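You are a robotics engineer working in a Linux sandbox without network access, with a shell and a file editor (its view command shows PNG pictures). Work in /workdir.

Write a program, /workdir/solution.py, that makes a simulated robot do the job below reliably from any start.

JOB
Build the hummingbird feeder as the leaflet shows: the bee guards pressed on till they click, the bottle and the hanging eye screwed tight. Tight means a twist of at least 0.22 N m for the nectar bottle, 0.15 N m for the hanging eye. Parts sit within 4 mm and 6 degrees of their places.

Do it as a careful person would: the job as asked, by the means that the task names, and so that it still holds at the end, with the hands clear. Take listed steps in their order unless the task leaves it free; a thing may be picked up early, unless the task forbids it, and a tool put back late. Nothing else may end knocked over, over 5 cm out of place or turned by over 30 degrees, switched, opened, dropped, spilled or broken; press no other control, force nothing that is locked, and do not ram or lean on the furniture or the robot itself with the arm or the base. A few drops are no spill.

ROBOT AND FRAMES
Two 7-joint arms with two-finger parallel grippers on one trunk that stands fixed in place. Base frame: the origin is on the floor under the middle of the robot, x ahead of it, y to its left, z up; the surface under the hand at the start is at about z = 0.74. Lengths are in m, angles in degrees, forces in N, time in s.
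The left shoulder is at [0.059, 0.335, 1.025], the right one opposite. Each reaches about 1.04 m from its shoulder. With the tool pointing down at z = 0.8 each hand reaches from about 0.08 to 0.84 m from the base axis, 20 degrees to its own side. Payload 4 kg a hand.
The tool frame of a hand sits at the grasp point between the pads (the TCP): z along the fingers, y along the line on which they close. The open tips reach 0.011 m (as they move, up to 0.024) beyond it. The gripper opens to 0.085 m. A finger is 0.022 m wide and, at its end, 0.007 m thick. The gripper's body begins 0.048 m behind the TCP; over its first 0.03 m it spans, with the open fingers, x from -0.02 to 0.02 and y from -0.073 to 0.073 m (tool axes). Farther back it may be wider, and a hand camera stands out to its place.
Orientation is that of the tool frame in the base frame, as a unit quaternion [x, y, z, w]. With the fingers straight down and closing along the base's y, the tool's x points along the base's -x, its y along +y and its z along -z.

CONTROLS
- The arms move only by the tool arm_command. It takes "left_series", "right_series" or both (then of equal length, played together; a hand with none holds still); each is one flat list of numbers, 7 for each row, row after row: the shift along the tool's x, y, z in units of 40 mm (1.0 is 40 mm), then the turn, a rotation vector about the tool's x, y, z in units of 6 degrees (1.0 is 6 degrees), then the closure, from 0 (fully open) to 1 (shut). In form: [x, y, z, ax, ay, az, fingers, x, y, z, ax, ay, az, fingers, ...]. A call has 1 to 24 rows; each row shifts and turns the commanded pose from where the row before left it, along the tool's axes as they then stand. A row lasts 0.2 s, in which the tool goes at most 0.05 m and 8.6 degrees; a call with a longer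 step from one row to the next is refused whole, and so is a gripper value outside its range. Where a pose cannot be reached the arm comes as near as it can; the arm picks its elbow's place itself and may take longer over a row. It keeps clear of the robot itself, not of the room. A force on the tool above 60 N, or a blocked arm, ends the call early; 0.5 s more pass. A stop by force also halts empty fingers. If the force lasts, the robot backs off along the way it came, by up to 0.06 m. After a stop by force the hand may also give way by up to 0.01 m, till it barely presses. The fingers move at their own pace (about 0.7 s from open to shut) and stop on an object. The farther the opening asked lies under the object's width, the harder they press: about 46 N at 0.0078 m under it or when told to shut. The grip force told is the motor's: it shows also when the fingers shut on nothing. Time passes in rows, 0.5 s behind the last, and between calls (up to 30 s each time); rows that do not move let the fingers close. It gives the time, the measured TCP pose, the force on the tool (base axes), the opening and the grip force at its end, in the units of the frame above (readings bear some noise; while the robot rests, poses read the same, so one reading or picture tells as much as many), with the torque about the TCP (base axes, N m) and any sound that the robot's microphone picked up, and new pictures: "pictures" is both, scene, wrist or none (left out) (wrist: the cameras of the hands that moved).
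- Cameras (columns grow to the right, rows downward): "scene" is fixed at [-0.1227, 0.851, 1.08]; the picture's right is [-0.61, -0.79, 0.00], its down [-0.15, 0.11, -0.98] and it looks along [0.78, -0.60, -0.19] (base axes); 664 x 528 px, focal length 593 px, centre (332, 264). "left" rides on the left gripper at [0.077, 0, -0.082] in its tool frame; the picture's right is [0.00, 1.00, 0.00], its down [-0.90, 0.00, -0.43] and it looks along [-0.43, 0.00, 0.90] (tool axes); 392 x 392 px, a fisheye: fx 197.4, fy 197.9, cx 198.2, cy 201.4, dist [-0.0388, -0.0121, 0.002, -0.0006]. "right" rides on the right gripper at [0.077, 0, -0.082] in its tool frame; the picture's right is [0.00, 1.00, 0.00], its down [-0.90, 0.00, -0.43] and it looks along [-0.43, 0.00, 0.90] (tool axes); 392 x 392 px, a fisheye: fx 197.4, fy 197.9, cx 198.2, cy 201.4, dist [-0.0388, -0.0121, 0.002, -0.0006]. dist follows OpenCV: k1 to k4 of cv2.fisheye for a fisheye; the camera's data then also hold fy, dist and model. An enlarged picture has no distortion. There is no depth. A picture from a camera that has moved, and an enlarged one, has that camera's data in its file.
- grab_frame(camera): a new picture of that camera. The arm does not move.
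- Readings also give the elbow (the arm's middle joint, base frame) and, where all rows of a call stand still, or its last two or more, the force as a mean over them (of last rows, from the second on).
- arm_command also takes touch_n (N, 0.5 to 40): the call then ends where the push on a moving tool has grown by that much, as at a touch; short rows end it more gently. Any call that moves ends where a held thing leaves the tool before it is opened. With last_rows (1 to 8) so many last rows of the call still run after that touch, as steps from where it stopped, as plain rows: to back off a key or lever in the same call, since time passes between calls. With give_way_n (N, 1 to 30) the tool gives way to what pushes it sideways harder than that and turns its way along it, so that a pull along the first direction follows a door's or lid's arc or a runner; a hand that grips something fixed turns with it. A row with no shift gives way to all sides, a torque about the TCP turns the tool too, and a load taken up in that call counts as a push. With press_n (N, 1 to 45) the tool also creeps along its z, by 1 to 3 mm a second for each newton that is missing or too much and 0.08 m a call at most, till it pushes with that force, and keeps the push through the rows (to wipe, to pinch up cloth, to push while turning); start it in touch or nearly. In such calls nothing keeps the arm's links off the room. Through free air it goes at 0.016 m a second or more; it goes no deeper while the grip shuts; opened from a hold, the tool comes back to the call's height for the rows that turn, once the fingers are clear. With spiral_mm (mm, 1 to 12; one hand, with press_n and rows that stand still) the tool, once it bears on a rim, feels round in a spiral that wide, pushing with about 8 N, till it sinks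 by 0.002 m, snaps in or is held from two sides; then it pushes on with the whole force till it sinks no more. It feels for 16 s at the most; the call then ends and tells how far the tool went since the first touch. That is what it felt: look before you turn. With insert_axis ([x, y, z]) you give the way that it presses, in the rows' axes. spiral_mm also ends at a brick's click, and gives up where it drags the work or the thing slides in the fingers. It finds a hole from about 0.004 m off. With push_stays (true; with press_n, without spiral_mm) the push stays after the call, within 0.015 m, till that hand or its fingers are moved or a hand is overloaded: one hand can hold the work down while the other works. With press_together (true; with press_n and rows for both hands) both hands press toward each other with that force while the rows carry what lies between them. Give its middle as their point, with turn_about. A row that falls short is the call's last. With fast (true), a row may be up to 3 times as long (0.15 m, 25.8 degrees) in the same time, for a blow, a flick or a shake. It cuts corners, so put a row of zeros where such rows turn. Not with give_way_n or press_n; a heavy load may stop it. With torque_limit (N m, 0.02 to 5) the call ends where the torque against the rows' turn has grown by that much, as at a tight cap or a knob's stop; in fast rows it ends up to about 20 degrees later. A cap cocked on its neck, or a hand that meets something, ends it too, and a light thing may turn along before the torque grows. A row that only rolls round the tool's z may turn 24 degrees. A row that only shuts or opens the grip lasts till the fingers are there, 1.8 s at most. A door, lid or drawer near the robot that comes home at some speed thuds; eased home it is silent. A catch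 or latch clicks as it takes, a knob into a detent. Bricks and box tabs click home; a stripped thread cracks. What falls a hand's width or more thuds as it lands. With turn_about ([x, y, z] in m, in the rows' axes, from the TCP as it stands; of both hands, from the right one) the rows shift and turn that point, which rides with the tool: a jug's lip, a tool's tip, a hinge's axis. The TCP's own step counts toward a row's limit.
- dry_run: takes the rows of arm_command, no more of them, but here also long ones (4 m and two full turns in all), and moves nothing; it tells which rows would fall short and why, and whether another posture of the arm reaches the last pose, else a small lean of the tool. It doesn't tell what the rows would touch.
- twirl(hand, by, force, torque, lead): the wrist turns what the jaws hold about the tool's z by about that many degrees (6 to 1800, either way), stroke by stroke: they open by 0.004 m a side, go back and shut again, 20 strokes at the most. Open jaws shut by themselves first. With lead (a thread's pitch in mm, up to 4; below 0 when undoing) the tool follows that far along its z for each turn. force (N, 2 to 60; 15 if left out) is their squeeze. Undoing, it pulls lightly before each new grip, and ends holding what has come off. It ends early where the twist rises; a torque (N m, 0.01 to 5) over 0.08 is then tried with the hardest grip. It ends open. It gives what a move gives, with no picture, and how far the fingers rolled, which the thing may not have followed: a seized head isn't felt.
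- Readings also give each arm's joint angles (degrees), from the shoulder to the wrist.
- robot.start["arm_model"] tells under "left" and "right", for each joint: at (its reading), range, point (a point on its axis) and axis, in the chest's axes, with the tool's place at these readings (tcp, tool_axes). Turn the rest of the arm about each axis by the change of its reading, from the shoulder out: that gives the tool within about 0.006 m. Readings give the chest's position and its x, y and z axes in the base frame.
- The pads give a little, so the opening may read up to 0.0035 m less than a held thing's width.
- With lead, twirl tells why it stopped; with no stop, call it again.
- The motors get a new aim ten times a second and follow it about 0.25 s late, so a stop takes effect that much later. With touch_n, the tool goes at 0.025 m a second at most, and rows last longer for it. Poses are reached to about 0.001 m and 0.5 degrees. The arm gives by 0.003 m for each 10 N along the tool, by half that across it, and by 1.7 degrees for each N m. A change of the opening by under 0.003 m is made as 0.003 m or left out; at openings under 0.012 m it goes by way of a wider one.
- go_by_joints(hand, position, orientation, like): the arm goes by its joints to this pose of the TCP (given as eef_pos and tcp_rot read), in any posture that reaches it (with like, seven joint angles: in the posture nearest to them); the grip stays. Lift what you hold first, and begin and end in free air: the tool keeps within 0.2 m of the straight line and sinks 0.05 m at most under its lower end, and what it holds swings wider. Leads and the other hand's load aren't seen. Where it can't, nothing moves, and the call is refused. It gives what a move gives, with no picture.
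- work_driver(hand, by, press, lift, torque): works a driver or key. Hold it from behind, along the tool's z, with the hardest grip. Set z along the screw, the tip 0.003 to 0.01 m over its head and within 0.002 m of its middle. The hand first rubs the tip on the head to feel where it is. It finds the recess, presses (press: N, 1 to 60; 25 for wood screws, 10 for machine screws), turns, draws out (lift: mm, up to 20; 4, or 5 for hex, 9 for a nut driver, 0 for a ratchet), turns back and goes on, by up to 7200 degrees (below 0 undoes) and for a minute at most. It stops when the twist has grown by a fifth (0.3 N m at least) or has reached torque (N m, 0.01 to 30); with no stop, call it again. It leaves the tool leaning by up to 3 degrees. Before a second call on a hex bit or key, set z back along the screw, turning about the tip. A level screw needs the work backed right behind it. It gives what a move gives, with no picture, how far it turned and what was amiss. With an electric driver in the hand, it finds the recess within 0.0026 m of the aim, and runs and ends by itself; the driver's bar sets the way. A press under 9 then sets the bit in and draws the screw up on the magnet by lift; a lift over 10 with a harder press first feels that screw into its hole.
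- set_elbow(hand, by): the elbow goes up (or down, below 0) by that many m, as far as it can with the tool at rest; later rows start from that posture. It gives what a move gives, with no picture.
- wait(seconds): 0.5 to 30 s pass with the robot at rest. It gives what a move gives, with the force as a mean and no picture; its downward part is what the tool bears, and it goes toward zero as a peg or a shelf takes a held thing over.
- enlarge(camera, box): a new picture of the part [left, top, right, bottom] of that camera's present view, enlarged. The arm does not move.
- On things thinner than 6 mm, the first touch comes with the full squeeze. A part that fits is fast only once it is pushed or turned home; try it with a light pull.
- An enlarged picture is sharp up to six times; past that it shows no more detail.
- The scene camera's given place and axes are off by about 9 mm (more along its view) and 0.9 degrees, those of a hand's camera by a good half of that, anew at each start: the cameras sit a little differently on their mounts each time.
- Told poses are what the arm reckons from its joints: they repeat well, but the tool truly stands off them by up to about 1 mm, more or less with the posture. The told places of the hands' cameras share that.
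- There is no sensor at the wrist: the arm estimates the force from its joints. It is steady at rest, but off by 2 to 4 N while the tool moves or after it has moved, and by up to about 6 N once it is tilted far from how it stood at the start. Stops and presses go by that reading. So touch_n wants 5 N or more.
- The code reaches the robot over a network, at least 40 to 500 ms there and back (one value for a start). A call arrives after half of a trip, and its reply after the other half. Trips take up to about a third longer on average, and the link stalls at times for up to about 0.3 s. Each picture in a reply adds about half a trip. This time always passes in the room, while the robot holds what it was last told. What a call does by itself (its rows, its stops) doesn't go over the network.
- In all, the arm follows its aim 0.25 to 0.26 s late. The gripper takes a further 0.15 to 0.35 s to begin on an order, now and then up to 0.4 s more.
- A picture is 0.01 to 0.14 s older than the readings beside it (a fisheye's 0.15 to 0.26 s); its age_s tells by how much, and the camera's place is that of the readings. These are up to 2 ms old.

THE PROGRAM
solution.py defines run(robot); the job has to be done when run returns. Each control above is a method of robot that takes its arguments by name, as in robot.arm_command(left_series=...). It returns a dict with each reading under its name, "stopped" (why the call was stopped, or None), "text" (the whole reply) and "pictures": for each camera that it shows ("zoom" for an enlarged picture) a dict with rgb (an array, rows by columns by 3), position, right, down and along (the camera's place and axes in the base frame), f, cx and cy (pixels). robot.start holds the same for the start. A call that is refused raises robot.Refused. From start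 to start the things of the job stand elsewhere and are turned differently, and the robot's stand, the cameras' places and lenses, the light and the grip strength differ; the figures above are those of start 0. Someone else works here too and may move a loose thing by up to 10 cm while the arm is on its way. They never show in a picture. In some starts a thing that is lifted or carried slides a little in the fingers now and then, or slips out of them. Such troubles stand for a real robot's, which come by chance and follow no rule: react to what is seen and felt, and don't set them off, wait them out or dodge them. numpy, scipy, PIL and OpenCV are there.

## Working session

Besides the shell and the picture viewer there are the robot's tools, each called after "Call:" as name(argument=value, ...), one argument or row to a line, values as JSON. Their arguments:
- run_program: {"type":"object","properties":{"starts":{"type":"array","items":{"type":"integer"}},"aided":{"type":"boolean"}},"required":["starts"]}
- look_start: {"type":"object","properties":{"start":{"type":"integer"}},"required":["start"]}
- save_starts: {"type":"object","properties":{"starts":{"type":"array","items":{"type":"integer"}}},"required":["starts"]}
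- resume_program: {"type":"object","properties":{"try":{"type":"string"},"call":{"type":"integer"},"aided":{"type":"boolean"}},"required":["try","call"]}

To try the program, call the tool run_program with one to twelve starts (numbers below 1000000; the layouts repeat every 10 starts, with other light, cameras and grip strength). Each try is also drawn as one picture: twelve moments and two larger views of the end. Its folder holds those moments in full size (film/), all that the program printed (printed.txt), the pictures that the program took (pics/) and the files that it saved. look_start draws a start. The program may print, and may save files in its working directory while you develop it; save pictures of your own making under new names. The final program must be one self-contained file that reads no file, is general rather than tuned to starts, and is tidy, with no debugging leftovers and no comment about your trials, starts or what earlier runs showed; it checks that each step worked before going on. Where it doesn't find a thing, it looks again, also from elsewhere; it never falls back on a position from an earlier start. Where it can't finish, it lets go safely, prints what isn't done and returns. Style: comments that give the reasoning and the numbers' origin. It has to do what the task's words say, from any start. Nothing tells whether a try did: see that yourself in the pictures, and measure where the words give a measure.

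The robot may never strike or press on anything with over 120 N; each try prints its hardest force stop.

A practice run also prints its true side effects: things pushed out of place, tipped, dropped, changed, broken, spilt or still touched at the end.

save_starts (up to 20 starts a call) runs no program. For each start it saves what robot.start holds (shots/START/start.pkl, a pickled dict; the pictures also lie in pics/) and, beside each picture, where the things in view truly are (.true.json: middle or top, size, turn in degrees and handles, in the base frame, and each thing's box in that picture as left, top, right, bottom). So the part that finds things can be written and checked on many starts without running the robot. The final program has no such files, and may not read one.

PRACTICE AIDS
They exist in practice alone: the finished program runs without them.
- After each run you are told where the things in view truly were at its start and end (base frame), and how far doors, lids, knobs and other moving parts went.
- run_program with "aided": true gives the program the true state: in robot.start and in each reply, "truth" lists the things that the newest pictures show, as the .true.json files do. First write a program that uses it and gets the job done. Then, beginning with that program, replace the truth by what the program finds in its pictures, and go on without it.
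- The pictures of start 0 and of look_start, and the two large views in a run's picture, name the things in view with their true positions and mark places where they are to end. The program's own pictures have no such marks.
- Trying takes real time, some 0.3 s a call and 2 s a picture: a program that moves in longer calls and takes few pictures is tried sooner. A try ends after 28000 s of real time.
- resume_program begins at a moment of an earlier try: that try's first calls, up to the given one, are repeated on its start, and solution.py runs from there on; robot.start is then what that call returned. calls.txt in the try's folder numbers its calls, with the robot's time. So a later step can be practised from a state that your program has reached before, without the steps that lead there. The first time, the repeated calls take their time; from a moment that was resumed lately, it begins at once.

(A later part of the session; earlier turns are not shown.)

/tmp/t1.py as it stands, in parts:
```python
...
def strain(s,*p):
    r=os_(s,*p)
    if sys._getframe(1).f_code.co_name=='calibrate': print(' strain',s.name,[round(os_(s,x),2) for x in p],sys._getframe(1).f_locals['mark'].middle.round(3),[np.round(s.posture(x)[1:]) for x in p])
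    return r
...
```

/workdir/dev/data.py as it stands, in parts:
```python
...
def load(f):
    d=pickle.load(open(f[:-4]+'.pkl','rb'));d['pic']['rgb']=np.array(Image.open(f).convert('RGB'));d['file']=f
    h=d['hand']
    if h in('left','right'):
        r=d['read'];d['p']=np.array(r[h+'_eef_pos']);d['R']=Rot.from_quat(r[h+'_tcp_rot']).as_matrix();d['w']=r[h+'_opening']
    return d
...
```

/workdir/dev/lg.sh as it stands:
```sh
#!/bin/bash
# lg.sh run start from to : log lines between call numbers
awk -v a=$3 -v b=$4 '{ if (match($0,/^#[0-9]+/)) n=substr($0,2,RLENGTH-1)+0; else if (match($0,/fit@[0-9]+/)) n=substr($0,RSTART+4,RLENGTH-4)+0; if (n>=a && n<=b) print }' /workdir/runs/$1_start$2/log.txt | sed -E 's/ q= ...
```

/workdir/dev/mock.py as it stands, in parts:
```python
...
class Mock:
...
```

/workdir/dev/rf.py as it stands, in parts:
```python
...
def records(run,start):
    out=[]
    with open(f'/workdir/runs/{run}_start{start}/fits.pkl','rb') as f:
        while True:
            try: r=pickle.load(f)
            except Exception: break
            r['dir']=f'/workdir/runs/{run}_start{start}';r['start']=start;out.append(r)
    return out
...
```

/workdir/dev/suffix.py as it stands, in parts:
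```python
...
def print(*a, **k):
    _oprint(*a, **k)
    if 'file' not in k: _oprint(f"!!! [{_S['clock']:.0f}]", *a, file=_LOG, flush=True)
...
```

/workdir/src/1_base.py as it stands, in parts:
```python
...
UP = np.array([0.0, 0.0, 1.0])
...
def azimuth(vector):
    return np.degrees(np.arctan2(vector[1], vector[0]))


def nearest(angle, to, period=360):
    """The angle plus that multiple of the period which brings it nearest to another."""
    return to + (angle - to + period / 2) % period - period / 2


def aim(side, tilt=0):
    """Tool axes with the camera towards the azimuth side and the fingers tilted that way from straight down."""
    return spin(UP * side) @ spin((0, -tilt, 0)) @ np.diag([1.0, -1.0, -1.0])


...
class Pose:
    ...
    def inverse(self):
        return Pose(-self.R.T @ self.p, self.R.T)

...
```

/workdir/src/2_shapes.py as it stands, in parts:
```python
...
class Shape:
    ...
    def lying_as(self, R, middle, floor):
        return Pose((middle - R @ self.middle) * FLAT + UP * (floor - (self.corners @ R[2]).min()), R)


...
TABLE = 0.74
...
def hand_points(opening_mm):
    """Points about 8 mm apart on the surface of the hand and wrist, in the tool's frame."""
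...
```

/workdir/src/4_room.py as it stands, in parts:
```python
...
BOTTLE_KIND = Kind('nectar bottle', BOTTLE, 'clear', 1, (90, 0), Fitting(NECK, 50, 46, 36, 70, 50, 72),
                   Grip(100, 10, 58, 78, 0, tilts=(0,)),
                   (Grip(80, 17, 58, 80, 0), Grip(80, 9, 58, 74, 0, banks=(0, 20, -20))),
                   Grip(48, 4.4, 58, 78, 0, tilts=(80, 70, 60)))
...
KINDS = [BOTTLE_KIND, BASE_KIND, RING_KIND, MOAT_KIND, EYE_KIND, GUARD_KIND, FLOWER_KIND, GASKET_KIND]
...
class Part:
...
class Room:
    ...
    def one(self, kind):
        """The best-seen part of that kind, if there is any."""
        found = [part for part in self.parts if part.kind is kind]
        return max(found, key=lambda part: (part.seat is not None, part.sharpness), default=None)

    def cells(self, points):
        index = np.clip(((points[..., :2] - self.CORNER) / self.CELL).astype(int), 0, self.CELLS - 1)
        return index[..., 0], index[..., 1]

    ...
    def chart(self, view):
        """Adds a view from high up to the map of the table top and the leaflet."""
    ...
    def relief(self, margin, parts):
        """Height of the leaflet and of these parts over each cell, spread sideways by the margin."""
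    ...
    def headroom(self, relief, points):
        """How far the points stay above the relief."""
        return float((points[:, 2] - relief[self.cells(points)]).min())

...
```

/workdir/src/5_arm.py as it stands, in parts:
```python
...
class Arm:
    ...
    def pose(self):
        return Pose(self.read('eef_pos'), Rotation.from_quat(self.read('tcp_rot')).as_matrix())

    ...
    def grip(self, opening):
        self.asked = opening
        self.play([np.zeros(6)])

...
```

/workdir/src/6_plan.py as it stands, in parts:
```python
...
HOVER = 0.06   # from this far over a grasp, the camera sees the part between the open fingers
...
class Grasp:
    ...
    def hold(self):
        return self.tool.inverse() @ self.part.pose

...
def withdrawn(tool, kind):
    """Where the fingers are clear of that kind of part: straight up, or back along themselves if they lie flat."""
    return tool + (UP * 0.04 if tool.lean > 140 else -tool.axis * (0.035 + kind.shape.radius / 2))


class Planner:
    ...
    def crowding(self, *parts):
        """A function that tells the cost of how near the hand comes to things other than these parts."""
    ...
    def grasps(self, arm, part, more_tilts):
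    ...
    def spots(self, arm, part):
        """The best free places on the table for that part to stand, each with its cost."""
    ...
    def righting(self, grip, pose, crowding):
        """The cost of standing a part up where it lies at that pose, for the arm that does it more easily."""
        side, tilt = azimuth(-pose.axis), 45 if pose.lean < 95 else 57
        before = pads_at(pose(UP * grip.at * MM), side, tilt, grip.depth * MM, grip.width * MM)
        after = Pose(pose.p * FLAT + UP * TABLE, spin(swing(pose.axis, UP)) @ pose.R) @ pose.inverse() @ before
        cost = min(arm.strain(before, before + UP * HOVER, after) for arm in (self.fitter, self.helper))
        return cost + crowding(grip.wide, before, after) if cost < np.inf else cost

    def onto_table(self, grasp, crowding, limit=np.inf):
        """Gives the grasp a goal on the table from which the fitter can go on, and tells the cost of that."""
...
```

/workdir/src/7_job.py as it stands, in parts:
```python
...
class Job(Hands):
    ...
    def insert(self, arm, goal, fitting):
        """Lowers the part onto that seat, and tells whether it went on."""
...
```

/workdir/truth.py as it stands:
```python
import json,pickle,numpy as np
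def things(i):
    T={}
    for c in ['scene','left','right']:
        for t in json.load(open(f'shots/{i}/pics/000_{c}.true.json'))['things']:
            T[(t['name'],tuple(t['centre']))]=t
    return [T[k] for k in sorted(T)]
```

```bash
cd /workdir; export OMP_NUM_THREADS=1 OPENBLAS_NUM_THREADS=1; dev/lg.sh 012 52 596 668 215 | grep -v -E 'relax|identify' | sed -E 's/ l n=[0-9]+//; s/run_down>//' | cut -c1-120 | grep -v -E 'regrip>(push|roll)'; python3 dev/rf.py 012 2 640 52:531 52:590 52:645 52:659
```

```text
#596 [971] roll p=715.9,252.6,955.8 yaw=-107 tilt=-0.0 F=2.5,0.9,5.9 Tz=0.08 w=6.0 gf=39  
#598 [974] regrip>grip p=715.4,252.5,955.6 yaw=-107 tilt=-0.0 F=1.8,0.6,1.5 Tz=0.04 w=42.0 gf=0  
#600 [979] regrip>grip p=715.6,252.4,955.2 yaw=73 tilt=-0.1 F=1.1,0.4,1.7 Tz=-0.04 w=6.0 gf=38  
#602 [984] roll p=715.3,251.6,954.6 yaw=-96 tilt=0.2 F=0.7,0.3,5.1 Tz=-0.03 w=6.0 gf=39  
#604 [987] regrip>grip p=714.8,252.9,953.5 yaw=-96 tilt=0.2 F=1.3,0.7,1.8 Tz=-0.06 w=42.0 gf=0  
#606 [993] regrip>grip p=715.4,252.6,954.3 yaw=84 tilt=-0.2 F=2.0,0.3,1.8 Tz=0.09 w=6.0 gf=39  
#608 [998] roll p=715.1,251.8,953.6 yaw=-96 tilt=0.1 F=0.8,-1.2,5.7 Tz=-0.04 w=6.0 gf=38  
#610 [1001] regrip>grip p=715.1,252.1,952.7 yaw=-96 tilt=0.1 F=1.2,0.4,0.8 Tz=-0.04 w=42.0 gf=0  
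#612 [1007] regrip>grip p=715.6,252.5,952.9 yaw=84 tilt=0.0 F=2.3,0.1,1.3 Tz=-0.13 w=6.0 gf=39  
#614 [1012] roll p=715.3,251.8,952.4 yaw=-94 tilt=0.2 F=1.4,0.6,5.3 Tz=-0.22 w=6.0 gf=39  
#616 [1014] regrip>grip p=715.0,253.0,951.1 yaw=-94 tilt=0.2 F=1.6,1.2,0.9 Tz=-0.17 w=42.0 gf=0  
#618 [1020] regrip>grip p=715.3,252.5,951.1 yaw=86 tilt=0.1 F=2.3,0.1,1.5 Tz=-0.10 w=6.0 gf=39  
#620 [1025] roll p=715.2,252.3,950.9 yaw=-94 tilt=0.2 F=0.8,0.0,6.3 Tz=-0.05 w=6.0 gf=39  
#622 [1028] regrip>grip p=715.3,252.2,949.2 yaw=-94 tilt=0.2 F=1.4,1.2,1.4 Tz=-0.13 w=42.0 gf=0  
#624 [1033] regrip>grip p=715.6,252.7,950.6 yaw=86 tilt=-0.2 F=2.7,0.0,2.5 Tz=-0.07 w=6.0 gf=39  
#626 [1039] roll p=715.5,252.3,950.1 yaw=-94 tilt=0.2 F=1.1,1.0,9.0 Tz=-0.17 w=6.0 gf=39  
#628 [1042] regrip>grip p=715.3,252.2,947.9 yaw=-95 tilt=0.2 F=1.8,0.8,1.3 Tz=-0.13 w=42.0 gf=0  
#630 [1048] regrip>grip p=715.4,252.4,950.2 yaw=86 tilt=0.0 F=2.5,-0.6,2.2 Tz=-0.15 w=6.0 gf=39  
#632 [1053] roll p=715.8,252.7,949.6 yaw=-95 tilt=0.1 F=1.5,-0.4,6.2 Tz=-0.10 w=6.0 gf=39  
#634 [1055] regrip>grip p=714.8,252.4,947.3 yaw=-95 tilt=0.1 F=1.3,1.1,0.4 Tz=-0.09 w=42.0 gf=0  
#636 [1061] regrip>grip p=715.4,252.7,949.8 yaw=85 tilt=0.0 F=1.5,-0.1,3.4 Tz=-0.02 w=6.0 gf=39  
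#638 [1066] roll p=715.3,252.3,948.8 yaw=-93 tilt=0.1 F=1.5,0.2,6.8 Tz=-0.06 w=6.0 gf=39  
#640 [1069] regrip>grip p=715.2,252.4,945.6 yaw=-93 tilt=0.2 F=1.0,-0.1,0.6 Tz=0.00 w=42.0 gf=0  
#642 [1075] regrip>grip p=715.6,252.4,949.1 yaw=87 tilt=0.1 F=1.0,0.1,3.4 Tz=-0.05 w=6.0 gf=39  
#644 [1078] roll p=715.6,252.4,948.9 yaw=37 tilt=0.3 F=-0.1,0.5,7.4 Tz=0.07 w=6.0 gf=39  
   fit@645 locate RING s=0.76 n=516 c=713.9,252.6,755.0 lean=0 yaw=-129.9 moved=-0.4,0.3,0.0 TRUE d=-0.1,0.6,0.0 z=0.755
#646 [1080] roll p=715.8,252.4,948.8 yaw=7 tilt=0.2 F=-1.9,0.2,8.6 Tz=-0.06 w=6.0 gf=39  
   fit@647 locate RING s=0.74 n=522 c=714.3,252.5,755.0 lean=0 yaw=-129.9 moved=0.4,-0.1,0.0 TRUE d=0.3,0.5,0.0 z=0.755 
#648 [1083] roll p=715.7,252.5,948.7 yaw=-23 tilt=0.4 F=3.5,1.1,8.2 Tz=-0.10 w=6.0 gf=38  
   fit@649 locate RING s=0.69 n=516 c=714.5,252.3,755.0 lean=0 yaw=-129.6 moved=0.2,-0.2,0.0 TRUE d=-0.5,0.3,0.0 z=0.755
#650 [1086] roll p=716.0,252.2,948.7 yaw=-53 tilt=0.3 F=2.3,0.5,8.2 Tz=-0.04 w=6.0 gf=39  
   fit@651 locate RING s=0.67 n=515 c=714.7,251.9,755.0 lean=0 yaw=-130.2 moved=0.2,-0.4,0.0 TRUE d=-0.3,-0.1,0.0 z=0.75
#652 [1089] roll p=715.4,252.5,948.6 yaw=-83 tilt=0.2 F=2.3,1.0,7.3 Tz=0.06 w=6.0 gf=39  
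   fit@653 locate RING s=0.79 n=511 c=714.2,252.6,755.0 lean=0 yaw=-152.2 moved=-0.5,0.7,0.0 TRUE d=0.2,-0.4,0.0 z=0.755
#655 [1093] regrip>grip p=715.8,252.5,946.6 yaw=-84 tilt=0.2 F=1.8,-0.3,0.8 Tz=-0.12 w=42.0 gf=0  
#657 [1099] regrip>grip p=716.0,253.3,948.8 yaw=97 tilt=-0.2 F=3.4,0.4,3.5 Tz=-0.15 w=6.0 gf=39  
   fit@659 locate RING s=0.72 n=515 c=713.8,253.1,755.0 lean=0 yaw=-152.3 moved=-0.4,0.5,0.0 TRUE d=-0.2,0.1,0.0 z=0.755
#661 [1107] hold_feeder>close>GO r n=23 p=657.3,202.0,845.9 yaw=42 tilt=79.8 F=-1.2,2.9,0.4 Tz=-0.30 w=77.6 gf=0 | oF=3.
#662 [1111] hold_feeder>close>feel r n=15 p=711.3,250.1,833.5 yaw=42 tilt=79.8 F=-1.4,2.0,-0.1 Tz=-0.24 w=77.6 gf=0 | oF
#663 [1114] hold_feeder>close>grip r n=1 p=711.8,249.3,833.9 yaw=43 tilt=80.1 F=-2.0,-0.2,-0.6 Tz=-0.36 w=57.6 gf=40 | o
#664 [1115] tighten>roll p=715.9,253.6,948.8 yaw=95 tilt=-0.2 F=2.4,2.3,7.5 Tz=0.07 w=6.0 gf=39 | oF=-1.8,-0.1,-0.6 oTz=
#665 [1116] tighten>roll p=715.9,253.7,948.8 yaw=94 tilt=-0.3 F=1.6,2.0,6.9 Tz=0.06 w=6.0 gf=39 | oF=-1.6,0.0,-0.4 oTz=-
#666 [1117] tighten>roll p=716.0,253.7,948.8 yaw=92 tilt=-0.2 F=0.4,2.7,7.4 Tz=-0.01 w=6.0 gf=39 | oF=-1.4,-0.4,-0.4 oTz
#667 [1118] tighten>roll p=716.0,253.7,948.8 yaw=91 tilt=-0.2 F=0.1,1.5,7.9 Tz=0.01 w=6.0 gf=39 | oF=-1.5,-0.4,-0.6 oTz=
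#668 [1119] tighten>roll p=715.8,253.7,948.8 yaw=90 tilt=-0.2 F=2.1,1.5,7.8 Tz=-0.02 w=6.0 gf=39 | oF=-2.0,-0.5,-0.5 oTz
```

View /tmp/m1.png

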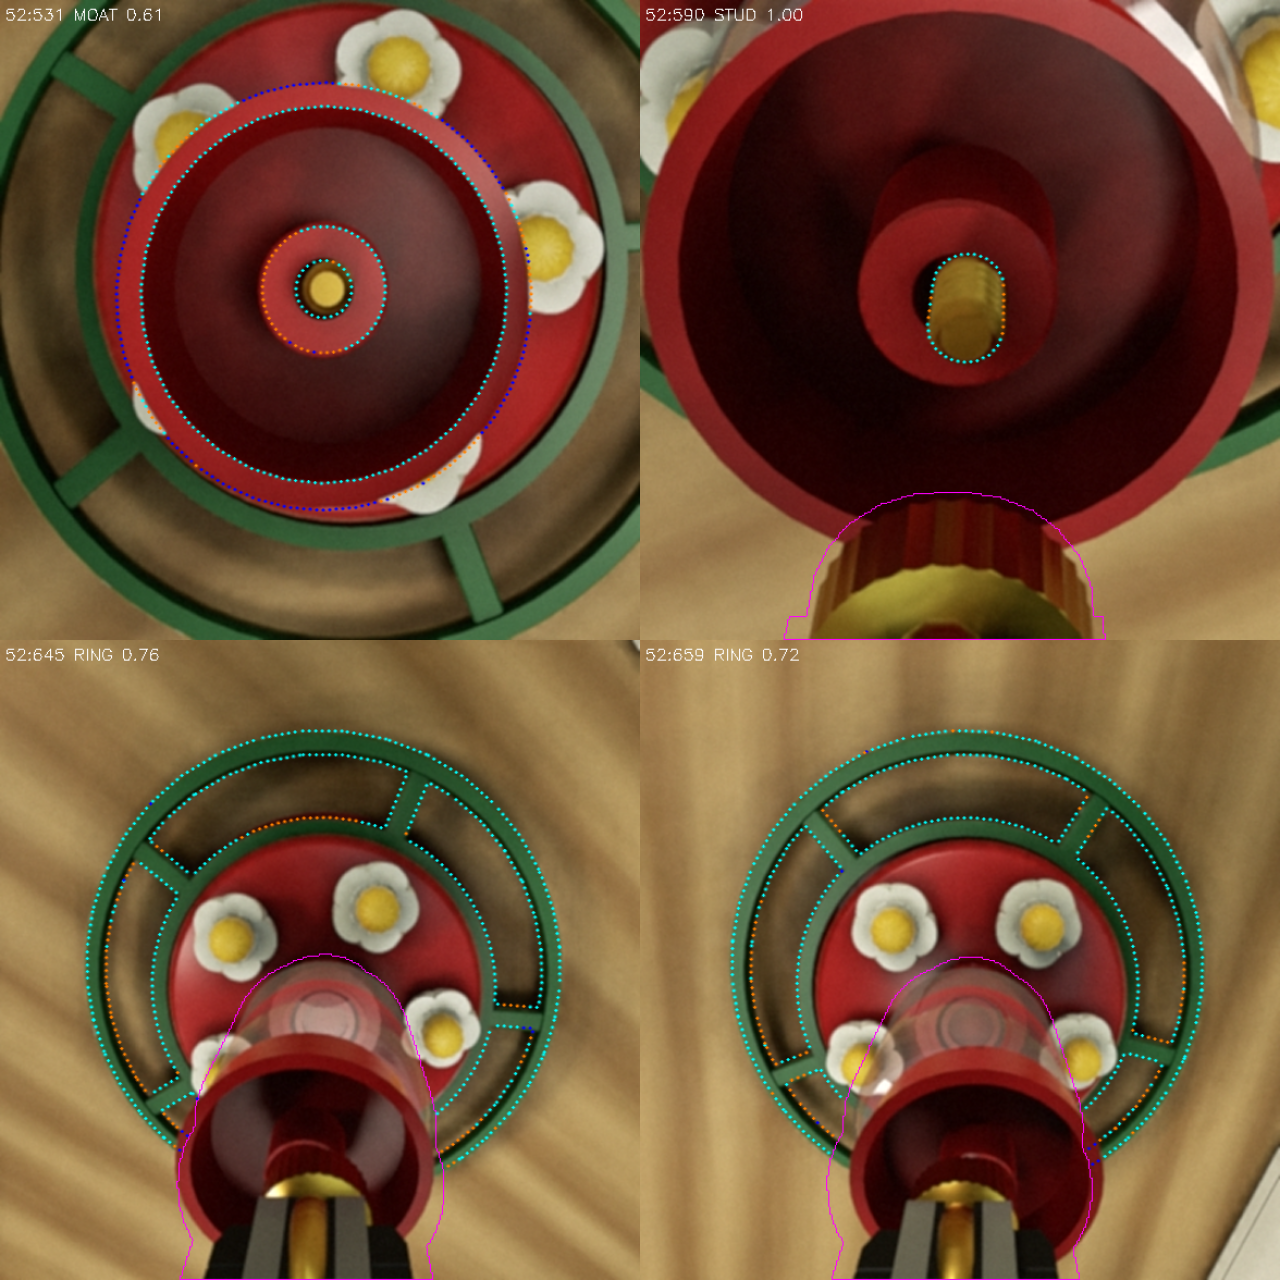

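```bash
cd /workdir; python3 - <<'E'
import sys,re;sys.path.insert(0,'/workdir/dev')
from rf import *
for s in (50,52,53,54,55,56):
    out=[]
    for r in records('012',s):
        if 'fit_eye' in r['chain'] and r['truth'] and ('line_up' in r['chain'] or 'run_down' in r['chain']):
            T={t['name']:t for t in r['truth']}
            if 'ant moat' in T and 'nectar bottle' in T:
                d=(np.array(T['ant moat']['centre'])-T['nectar bottle']['centre'])*1e3
                out.append(f"{r['n']}:({d[0]:.0f},{d[1]:.0f}) y{nearest(T['ant moat']['yaw']-T['nectar bottle']['yaw'],0):.0f} t{T['nectar bottle']['tilt']}")
    print(s,' '.join(out[1:]))
    L=[l for l in open(f'runs/012_start{s}/log.txt') if 'fit_eye' in l and 'run_down' in l and 'regrip>grip' in l]
    print('    ',' '.join(re.search(r' p=[-0-9.]+,[-0-9.]+,([0-9.]+)',l).group(1)[1:] for l in L))
E
```

```text
50 567:(1,-1) y156 t0 568:(1,-1) y156 t0 617:(1,0) y156 t0 619:(1,1) y156 t0 621:(1,1) y156 t0 628:(1,1) y156 t0 630:(1,1) y156 t0 632:(1,1) y157 t0 634:(1,1) y156 t0 636:(1,0) y156 t0 642:(1,0) y156 t0
     56.9 56.2 54.7 55.6 53.4 53.4 51.3 52.6 49.9 52.2 49.6 51.9 48.8 51.1 50.4 50.7 47.9 50.1
52 589:(1,1) y171 t0 590:(1,1) y171 t0 645:(1,4) y171 t0 647:(2,4) y171 t0 649:(1,4) y171 t0 651:(2,4) y171 t0 653:(2,3) y171 t0 659:(2,3) y170 t0
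     55.6 55.2 53.5 54.3 52.7 52.9 51.1 51.1 49.2 50.6 47.9 50.2 47.3 49.8 45.6 49.1 46.6 48.8
53 750:(0,0) y6 t0 751:(0,0) y6 t0 800:(-1,0) y6 t0 802:(-1,0) y6 t0 804:(-1,0) y6 t0 806:(-1,0) y5 t0 812:(0,0) y5 t0
     57.4 57.3 55.8 56.1 54.6 54.2 51.7 52.1 49.6 51.1 48.4 50.6 49.7 49.8 46.9 49.5
54 643:(1,0) y-163 t0 644:(1,0) y-163 t0 700:(-1,0) y-163 t0 702:(-1,0) y-163 t0 709:(-1,0) y-163 t0 711:(-1,0) y-163 t0
     57.1 57.3 56.7 56.2 54.3 54.2 52.4 53.2 51.3 52.7 50.8 52.1 49.9 51.5 48.5 51.1 48.4 50.6
55 620:(0,-1) y-44 t0 621:(0,-1) y-44 t0 681:(-1,0) y-45 t0 683:(-1,-1) y-45 t0 685:(-1,0) y-45 t0 687:(0,0) y-45 t0
     57.5 56.7 56.3 56.2 55.0 55.0 53.5 53.5 50.8 52.2 49.8 51.9 49.4 51.3 50.8 50.7 47.4 50.4
56 575:(0,0) y153 t0 576:(0,0) y153 t0 626:(0,1) y154 t0 628:(0,0) y154 t0 630:(-1,0) y153 t0 632:(0,1) y153 t0 638:(0,1) y154 t0
     56.7 56.1 55.0 55.0 53.5 53.7 52.2 51.9 50.1 51.5 51.0 51.0 48.3 50.3 47.8 50.0
```

```bash
cd /workdir; cat dev/t_plan.py | head -50; cat dev/ed.py; cat src/1_base.py; dev/lg.sh 012 51 378 390 200
```

```text
import sys;sys.path.insert(0,'/workdir/dev')
import mock as M
from mock import *
m=Mock(0);j=Job(m);j.survey();R=j.room;P=j.plan
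def setup(rng,kind):
    c=np.array([0.059,0.335,0])+level(rng.uniform(-18,-4))*rng.uniform(0.575,0.65);c[2]=TABLE
    b=Part(BASE_KIND,Pose(c,spin(UP*rng.uniform(0,72))),seat=Pose(np.zeros(3)));R.parts=[b]
    for k in (RING_KIND,GASKET_KIND,FLOWER_KIND,GUARD_KIND,BOTTLE_KIND,MOAT_KIND,EYE_KIND):
        if k is kind: break
        for s in P.free_seats(k): R.parts.append(Part(k,b.pose@s,seat=s))
    for k in (kind,)+((MOAT_KIND,EYE_KIND) if kind is BOTTLE_KIND else ()):
        while 1:
            p=np.array([rng.uniform(0.49,0.88),rng.uniform(-0.38,0.33),TABLE])
            if all(apart(p,o.middle)>o.kind.shape.radius+k.shape.radius+0.005 for o in R.parts) and min(apart(p,a.shoulder) for a in(j.left,j.right))<0.86: break
        R.parts.append(Part(k,k.shape.resting(p,TABLE,k.leans[0],rng.uniform(0,360))))
    return R.one(kind)
kind={'eye':EYE_KIND,'bottle':BOTTLE_KIND,'moat':MOAT_KIND}[sys.argv[1]]
for n in range(int(sys.argv[2]),int(sys.argv[3])):
    rng=np.random.default_rng(n);p=setup(rng,kind);out=f'{n} {p.middle[:2].round(2)} az{azimuth(p.pose.axis):.0f}:'
    for _ in range(6):
        t0=time.process_time();g=P.next_move([p]);dt=time.process_time()-t0
        if g is None: out+=f' FAIL({dt:.1f}s)';break
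        out+=f' | {g.arm.name[0]} t{g.style[0]} b{g.style[1]} c{g.cost:.1f} ({dt:.1f}s)'
        if g.seat is not None: break
        lean=min(kind.leans,key=lambda l:abs(l-g.goal.lean));yaw=azimuth(g.goal.axis) if lean else g.goal.yaw
        p.pose=kind.shape.resting(g.goal(kind.shape.middle),TABLE,lean,yaw);out+=f' -> {p.middle[:2].round(2)} {lean} az{yaw:.0f}'
    print(out,flush=True)
e=EYE.resting(UP,TABLE,105);print(e(UP*0.028),e(UP*0.0046))
def sub(f,a,b,n=1):
    import glob
    f=glob.glob(f'/workdir/src/{f}_*.py')[0] if isinstance(f,int) else f
    s=open(f).read();assert s.count(a)>=1,(f,a);assert n==0 or s.count(a)==1,('many',a);open(f,'w').write(s.replace(a,b))
"""Builds the hummingbird feeder in the leaflet's order.

The hand cameras find each part by its colour and fit its outline to it. The
part in the fingers and the place it goes to are measured in the same picture,
and every step is checked by eye or by feel before the next one begins.
Lengths are in m and angles in degrees, unless marked as mm.
"""
from contextlib import suppress
from dataclasses import dataclass, field
from functools import cached_property, lru_cache
from itertools import product

import cv2
import numpy as np
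from scipy.spatial.transform import Rotation

MM = 1e-3
UP = np.array([0.0, 0.0, 1.0])
FLAT = np.array([1.0, 1.0, 0.0])


class Trouble(Exception):
    """A step did not go as planned; the job looks again and retries it."""


# ---------------------------------------------------------------- geometry

def spin(vector):
    """Rotation matrix of a rotation vector in degrees."""
    return cv2.Rodrigues(np.radians(np.asarray(vector, float)))[0]


def turn_of(R):
    """Rotation vector of a rotation matrix, in degrees."""
    return np.degrees(Rotation.from_matrix(R).as_rotvec())


def level(azimuth):
    """The level unit vector with that azimuth."""
    return np.array([np.cos(np.radians(azimuth)), np.sin(np.radians(azimuth)), 0.0])


def azimuth(vector):
    return np.degrees(np.arctan2(vector[1], vector[0]))


def nearest(angle, to, period=360):
    """The angle plus that multiple of the period which brings it nearest to another."""
    return to + (angle - to + period / 2) % period - period / 2


def aim(side, tilt=0):
    """Tool axes with the camera towards the azimuth side and the fingers tilted that way from straight down."""
    return spin(UP * side) @ spin((0, -tilt, 0)) @ np.diag([1.0, -1.0, -1.0])


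def swing(start, end):
    """The smallest rotation that takes one direction into another, as a rotation vector."""
    pivot = np.cross(start, end)
    sine = np.linalg.norm(pivot)
    return pivot * np.degrees(np.arctan2(sine, start @ end)) / max(sine, 1e-9)


def apart(a, b):
    """Distance as seen from above."""
    return float(np.hypot(a[0] - b[0], a[1] - b[1]))


def ramp(value, low, high):
    return np.clip((value - low) / (high - low), 0, 1)


@dataclass
class Pose:
    p: np.ndarray
    R: np.ndarray = field(default_factory=lambda: np.eye(3))

    def __matmul__(self, other):
        return Pose(self.p + self.R @ other.p, self.R @ other.R)

    def __add__(self, shift):
        return Pose(self.p + shift, self.R)

    def __call__(self, points):
        return np.asarray(points) @ self.R.T + self.p

    def inverse(self):
        return Pose(-self.R.T @ self.p, self.R.T)

    def nudged(self, step):
        """Shifted by step[:3] and turned about its own origin by step[3:6], both in base axes."""
        return Pose(self.p + step[:3], spin(step[3:6]) @ self.R)

    def turned(self, vector, about):
        """Turned by that rotation vector about a point, both in the base frame."""
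        return Pose(about + spin(vector) @ (self.p - about), spin(vector) @ self.R)

    def near(self, other, distance, angle):
        return np.linalg.norm(self.p - other.p) < distance and np.linalg.norm(turn_of(self.R.T @ other.R)) < angle

    @property
    def axis(self):
        return self.R[:, 2]

    @property
    def lean(self):
        """Angle between its z and the vertical."""
        return float(np.degrees(np.arccos(np.clip(self.R[2, 2], -1, 1))))

    @property
    def yaw(self):
        return azimuth(self.R[:, 0])


#378 [494] let_go>glide l n=2 p=620.7,194.0,852.6 yaw=-35 tilt=36.8 F=0.4,1.8,-1.0 Tz=-0.29 w=25.3 gf=0  
=== fit_bottle after call 378 at 494 s
!!! [494] nectar bottle: a part that is in the way cannot be moved
#380 [497] recover>overlook>GO l n=6 p=601.7,221.0,932.7 yaw=-55 tilt=24.9 F=-0.1,1.4,-0.7 Tz=-0.01 w=25.3 gf=0  
   fit@381 locate RING s=0.73 n=488 c=628.7,236.7,755.0 lean=0 yaw=52.5 moved=-0.4,0.8,0.0 TRUE d=-0.3,0.7,0.0 z=0.755 tilt=0 dyaw=2
   PARTS 17 eye(611,6/105) bot(841,20/90) moa(702,-201) flo(499,59/60)
=== fit_bottle after call 383 at 497 s
!!! [497] nectar bottle: a part that is in the way cannot be moved
#385 [501] recover>overlook>GO l n=9 p=636.1,213.0,931.3 yaw=-11 tilt=4.7 F=-0.5,0.6,-1.3 Tz=0.07 w=25.3 gf=0  
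   fit@386 locate RING s=0.57 n=586 c=628.8,237.3,755.0 lean=0 yaw=52.2 moved=0.0,0.6,0.0 TRUE d=-0.2,1.3,0.0 z=0.755 tilt=0 dyaw=1
   PARTS 17 eye(611,6/105) bot(841,20/90) moa(702,-201) flo(499,59/60)
=== fit_bottle after call 388 at 501 s
!!! [501] nectar bottle: a part that is in the way cannot be moved
#390 [506] recover>overlook>GO l n=9 p=608.0,198.1,933.1 yaw=28 tilt=24.9 F=-0.7,2.6,-1.5 Tz=-0.16 w=25.3 gf=0  
```

```bash
cd /workdir; cat > dev/st.py <<'E'
"""Loads a saved state of a real run into a Job on the mock robot."""
import sys;sys.path.insert(0,'/workdir/dev')
from mock import *
import pickle,glob
def load_state(run,start,n):
    f=glob.glob(f'/workdir/runs/{run}_start{start}/state_{n:04d}_*.pkl')[0];S=pickle.load(open(f,'rb'))
    j=Job(Mock(start%10));R=j.room;K={k.name:k for k in KINDS};P=lambda x:None if x is None else Pose(*x)
    R.parts=[Part(K[n],P(p),sh,P(se),w,d) for n,p,sh,se,w,d in S['parts']]
    sh=R.wood.shape;R.wood=np.unpackbits(S['wood'])[:sh[0]*sh[1]].reshape(sh)>0;R.paper=np.unpackbits(S['paper'])[:sh[0]*sh[1]].reshape(sh)>0
    class V:
        smooth=np.zeros((4,4,3))
        def project(s,p): return np.zeros(p.shape[:-1]+(2,))
        def sees(s,p): return np.zeros(p.shape[:-1],bool)
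        def tint(s,c): return np.zeros((4,4))
    R.chart(V())
    for a in (j.left,j.right): a.goal=P(S['arms'][a.name][2])
    return j
def top_view(j,out='/tmp/m1.png',tools=()):
    R=j.room;h=R.relief(0,R.parts);im=np.dstack([R.top*90,np.clip((h-TABLE)*2500,0,255),(h>TABLE+0.001)*120]).astype(np.uint8)
    for t in tools: im[R.cells(t)]=255
    from PIL import Image
    Image.fromarray(cv2.resize(im[::-1,::-1],None,fx=2,fy=2,interpolation=cv2.INTER_NEAREST)).save(out)
E
cat > /tmp/t.py <<'E'
import sys;sys.path.insert(0,'/workdir/dev')
from st import *
j=load_state('012',51,378);P=j.plan;b=j.room.one(BOTTLE_KIND);print(b.middle,azimuth(b.pose.axis))
cr=P.crowding(b);G=[]
for arm in (j.left,j.right):
    for g in P.grasps(arm,b,(32,45,55)):
        pts=hand_points(g.grip.wide)
        own=j.room.headroom(j.room.relief(0.003,[b]),g.tool(pts[pts[:,2]<-0.047]))
        c=cr(g.grip.wide,g.tool);G.append(g.tool(pts))
        print(arm.name,g.style[:3],g.grip.depth,round(g.tool.yaw),'cost %.2f own %.3f crowd %.2f'%(g.cost,own,c),P.onto_table(g,cr) if own>0 and c<9 else '')
top_view(j,tools=G[:1])
E
export OMP_NUM_THREADS=1 OPENBLAS_NUM_THREADS=1; python3 /tmp/t.py
```

```text
[0.84117678 0.02045856 0.769     ] 63.01406788206945
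right (45, 0, 0) 17 63 cost 1.18 own -0.007 crowd 0.00 
right (57, 0, 0) 17 63 cost 1.08 own -0.019 crowd 0.00 
right (45, 0, 0) 9 63 cost 2.18 own 0.001 crowd 0.00 inf
right (45, -20, 0) 9 82 cost 5.73 own -0.004 crowd 0.00 
right (57, 0, 0) 9 63 cost 2.04 own -0.011 crowd 0.00 
right (57, -20, 0) 9 91 cost 5.55 own -0.015 crowd 0.00 
right (35, -20, 0) 9 76 cost 6.04 own 0.004 crowd 0.00 inf
right (20, -20, 0) 9 70 cost 6.84 own 0.014 crowd 0.00 inf
right (-30, 20, 1) 9 -106 cost 6.98 own 0.008 crowd 0.00 inf
```

View /tmp/m1.png

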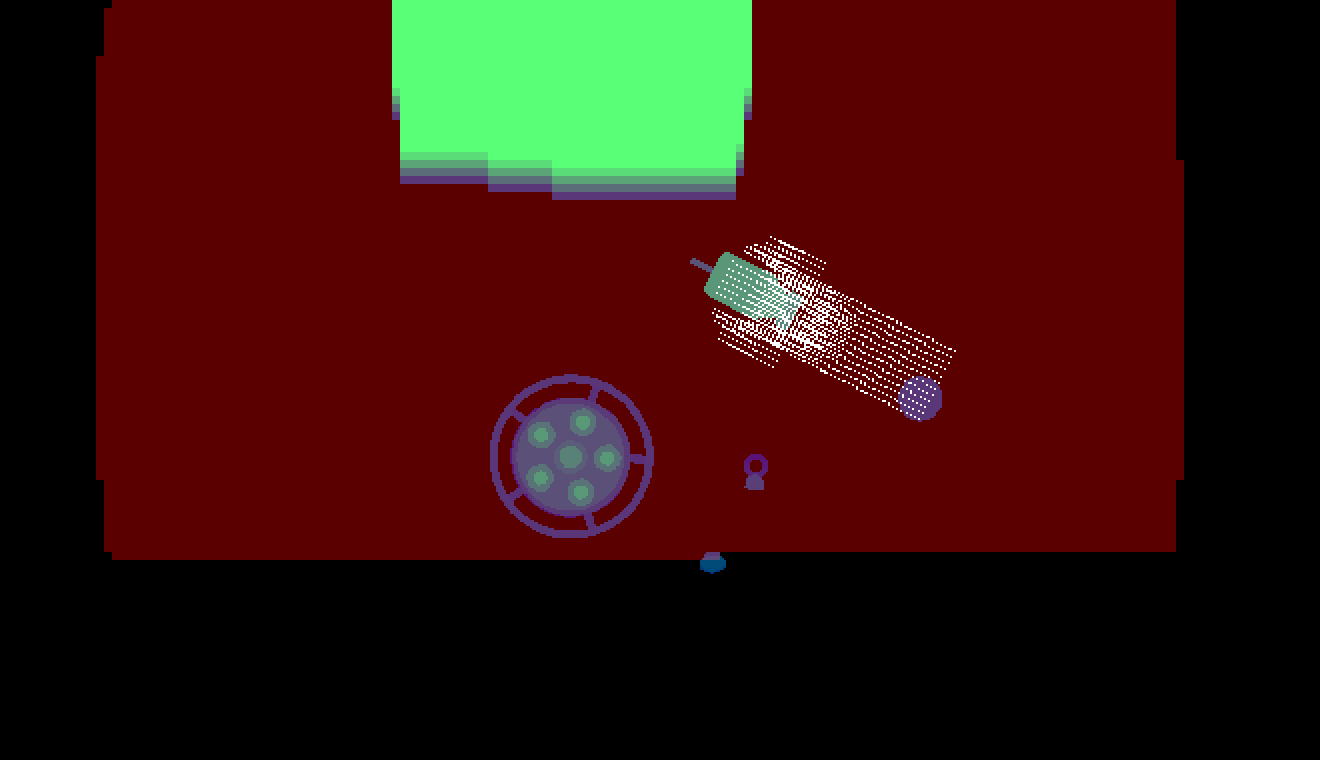

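```bash
cd /workdir; cat > /tmp/t.py <<'E'
import sys;sys.path.insert(0,'/workdir/dev')
from st import *
from collections import Counter
j=load_state('012',51,378);P=j.plan;part=j.room.one(BOTTLE_KIND)
crowding=P.crowding(part)
grasp=[g for g in P.grasps(j.right,part,()) if g.style[:2]==(45,0) and g.grip.depth==9][0];arm=j.right;shape=part.kind.shape
print([(round(c,1),p[:2].round(2).tolist()) for c,p in P.spots(arm,part)])
C=Counter()
for _,place in P.spots(arm,part):
  for side in range(0,360,20):
    goal=shape.lying_as(aim(side,grasp.tilt)@grasp.hold.R,place,TABLE);tool=goal@grasp.hold.inverse()
    a=arm.strain(tool, tool + UP * HOVER, withdrawn(tool, part.kind))<9;b=P.righting(part.kind.lying[0], goal, crowding)<9;c=crowding(grasp.grip.wide, tool, withdrawn(tool, part.kind))<9
    C[(bool(a),bool(b),bool(c))]+=1
    if a and b: print(place,side,c)
print(C)
E
export OMP_NUM_THREADS=1 OPENBLAS_NUM_THREADS=1; python3 /tmp/t.py
```

```text
[(np.float64(4.2), [0.66, 0.07]), (np.float64(4.5), [0.6, 0.07]), (np.float64(5.2), [0.62, 0.49]), (np.float64(5.4), [0.68, 0.49]), (np.float64(5.5), [0.62, 0.54]), (np.float64(6.0), [0.62, 0.43]), (np.float64(6.2), [0.68, 0.43]), (np.float64(6.2), [0.62, 0.6]), (np.float64(7.0), [0.62, 0.66])]
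[0.655 0.065 0.74 ] 60 True
Counter({(False, False, True): 122, (False, True, True): 22, (True, False, True): 16, (True, True, True): 1, (False, False, False): 1})
```

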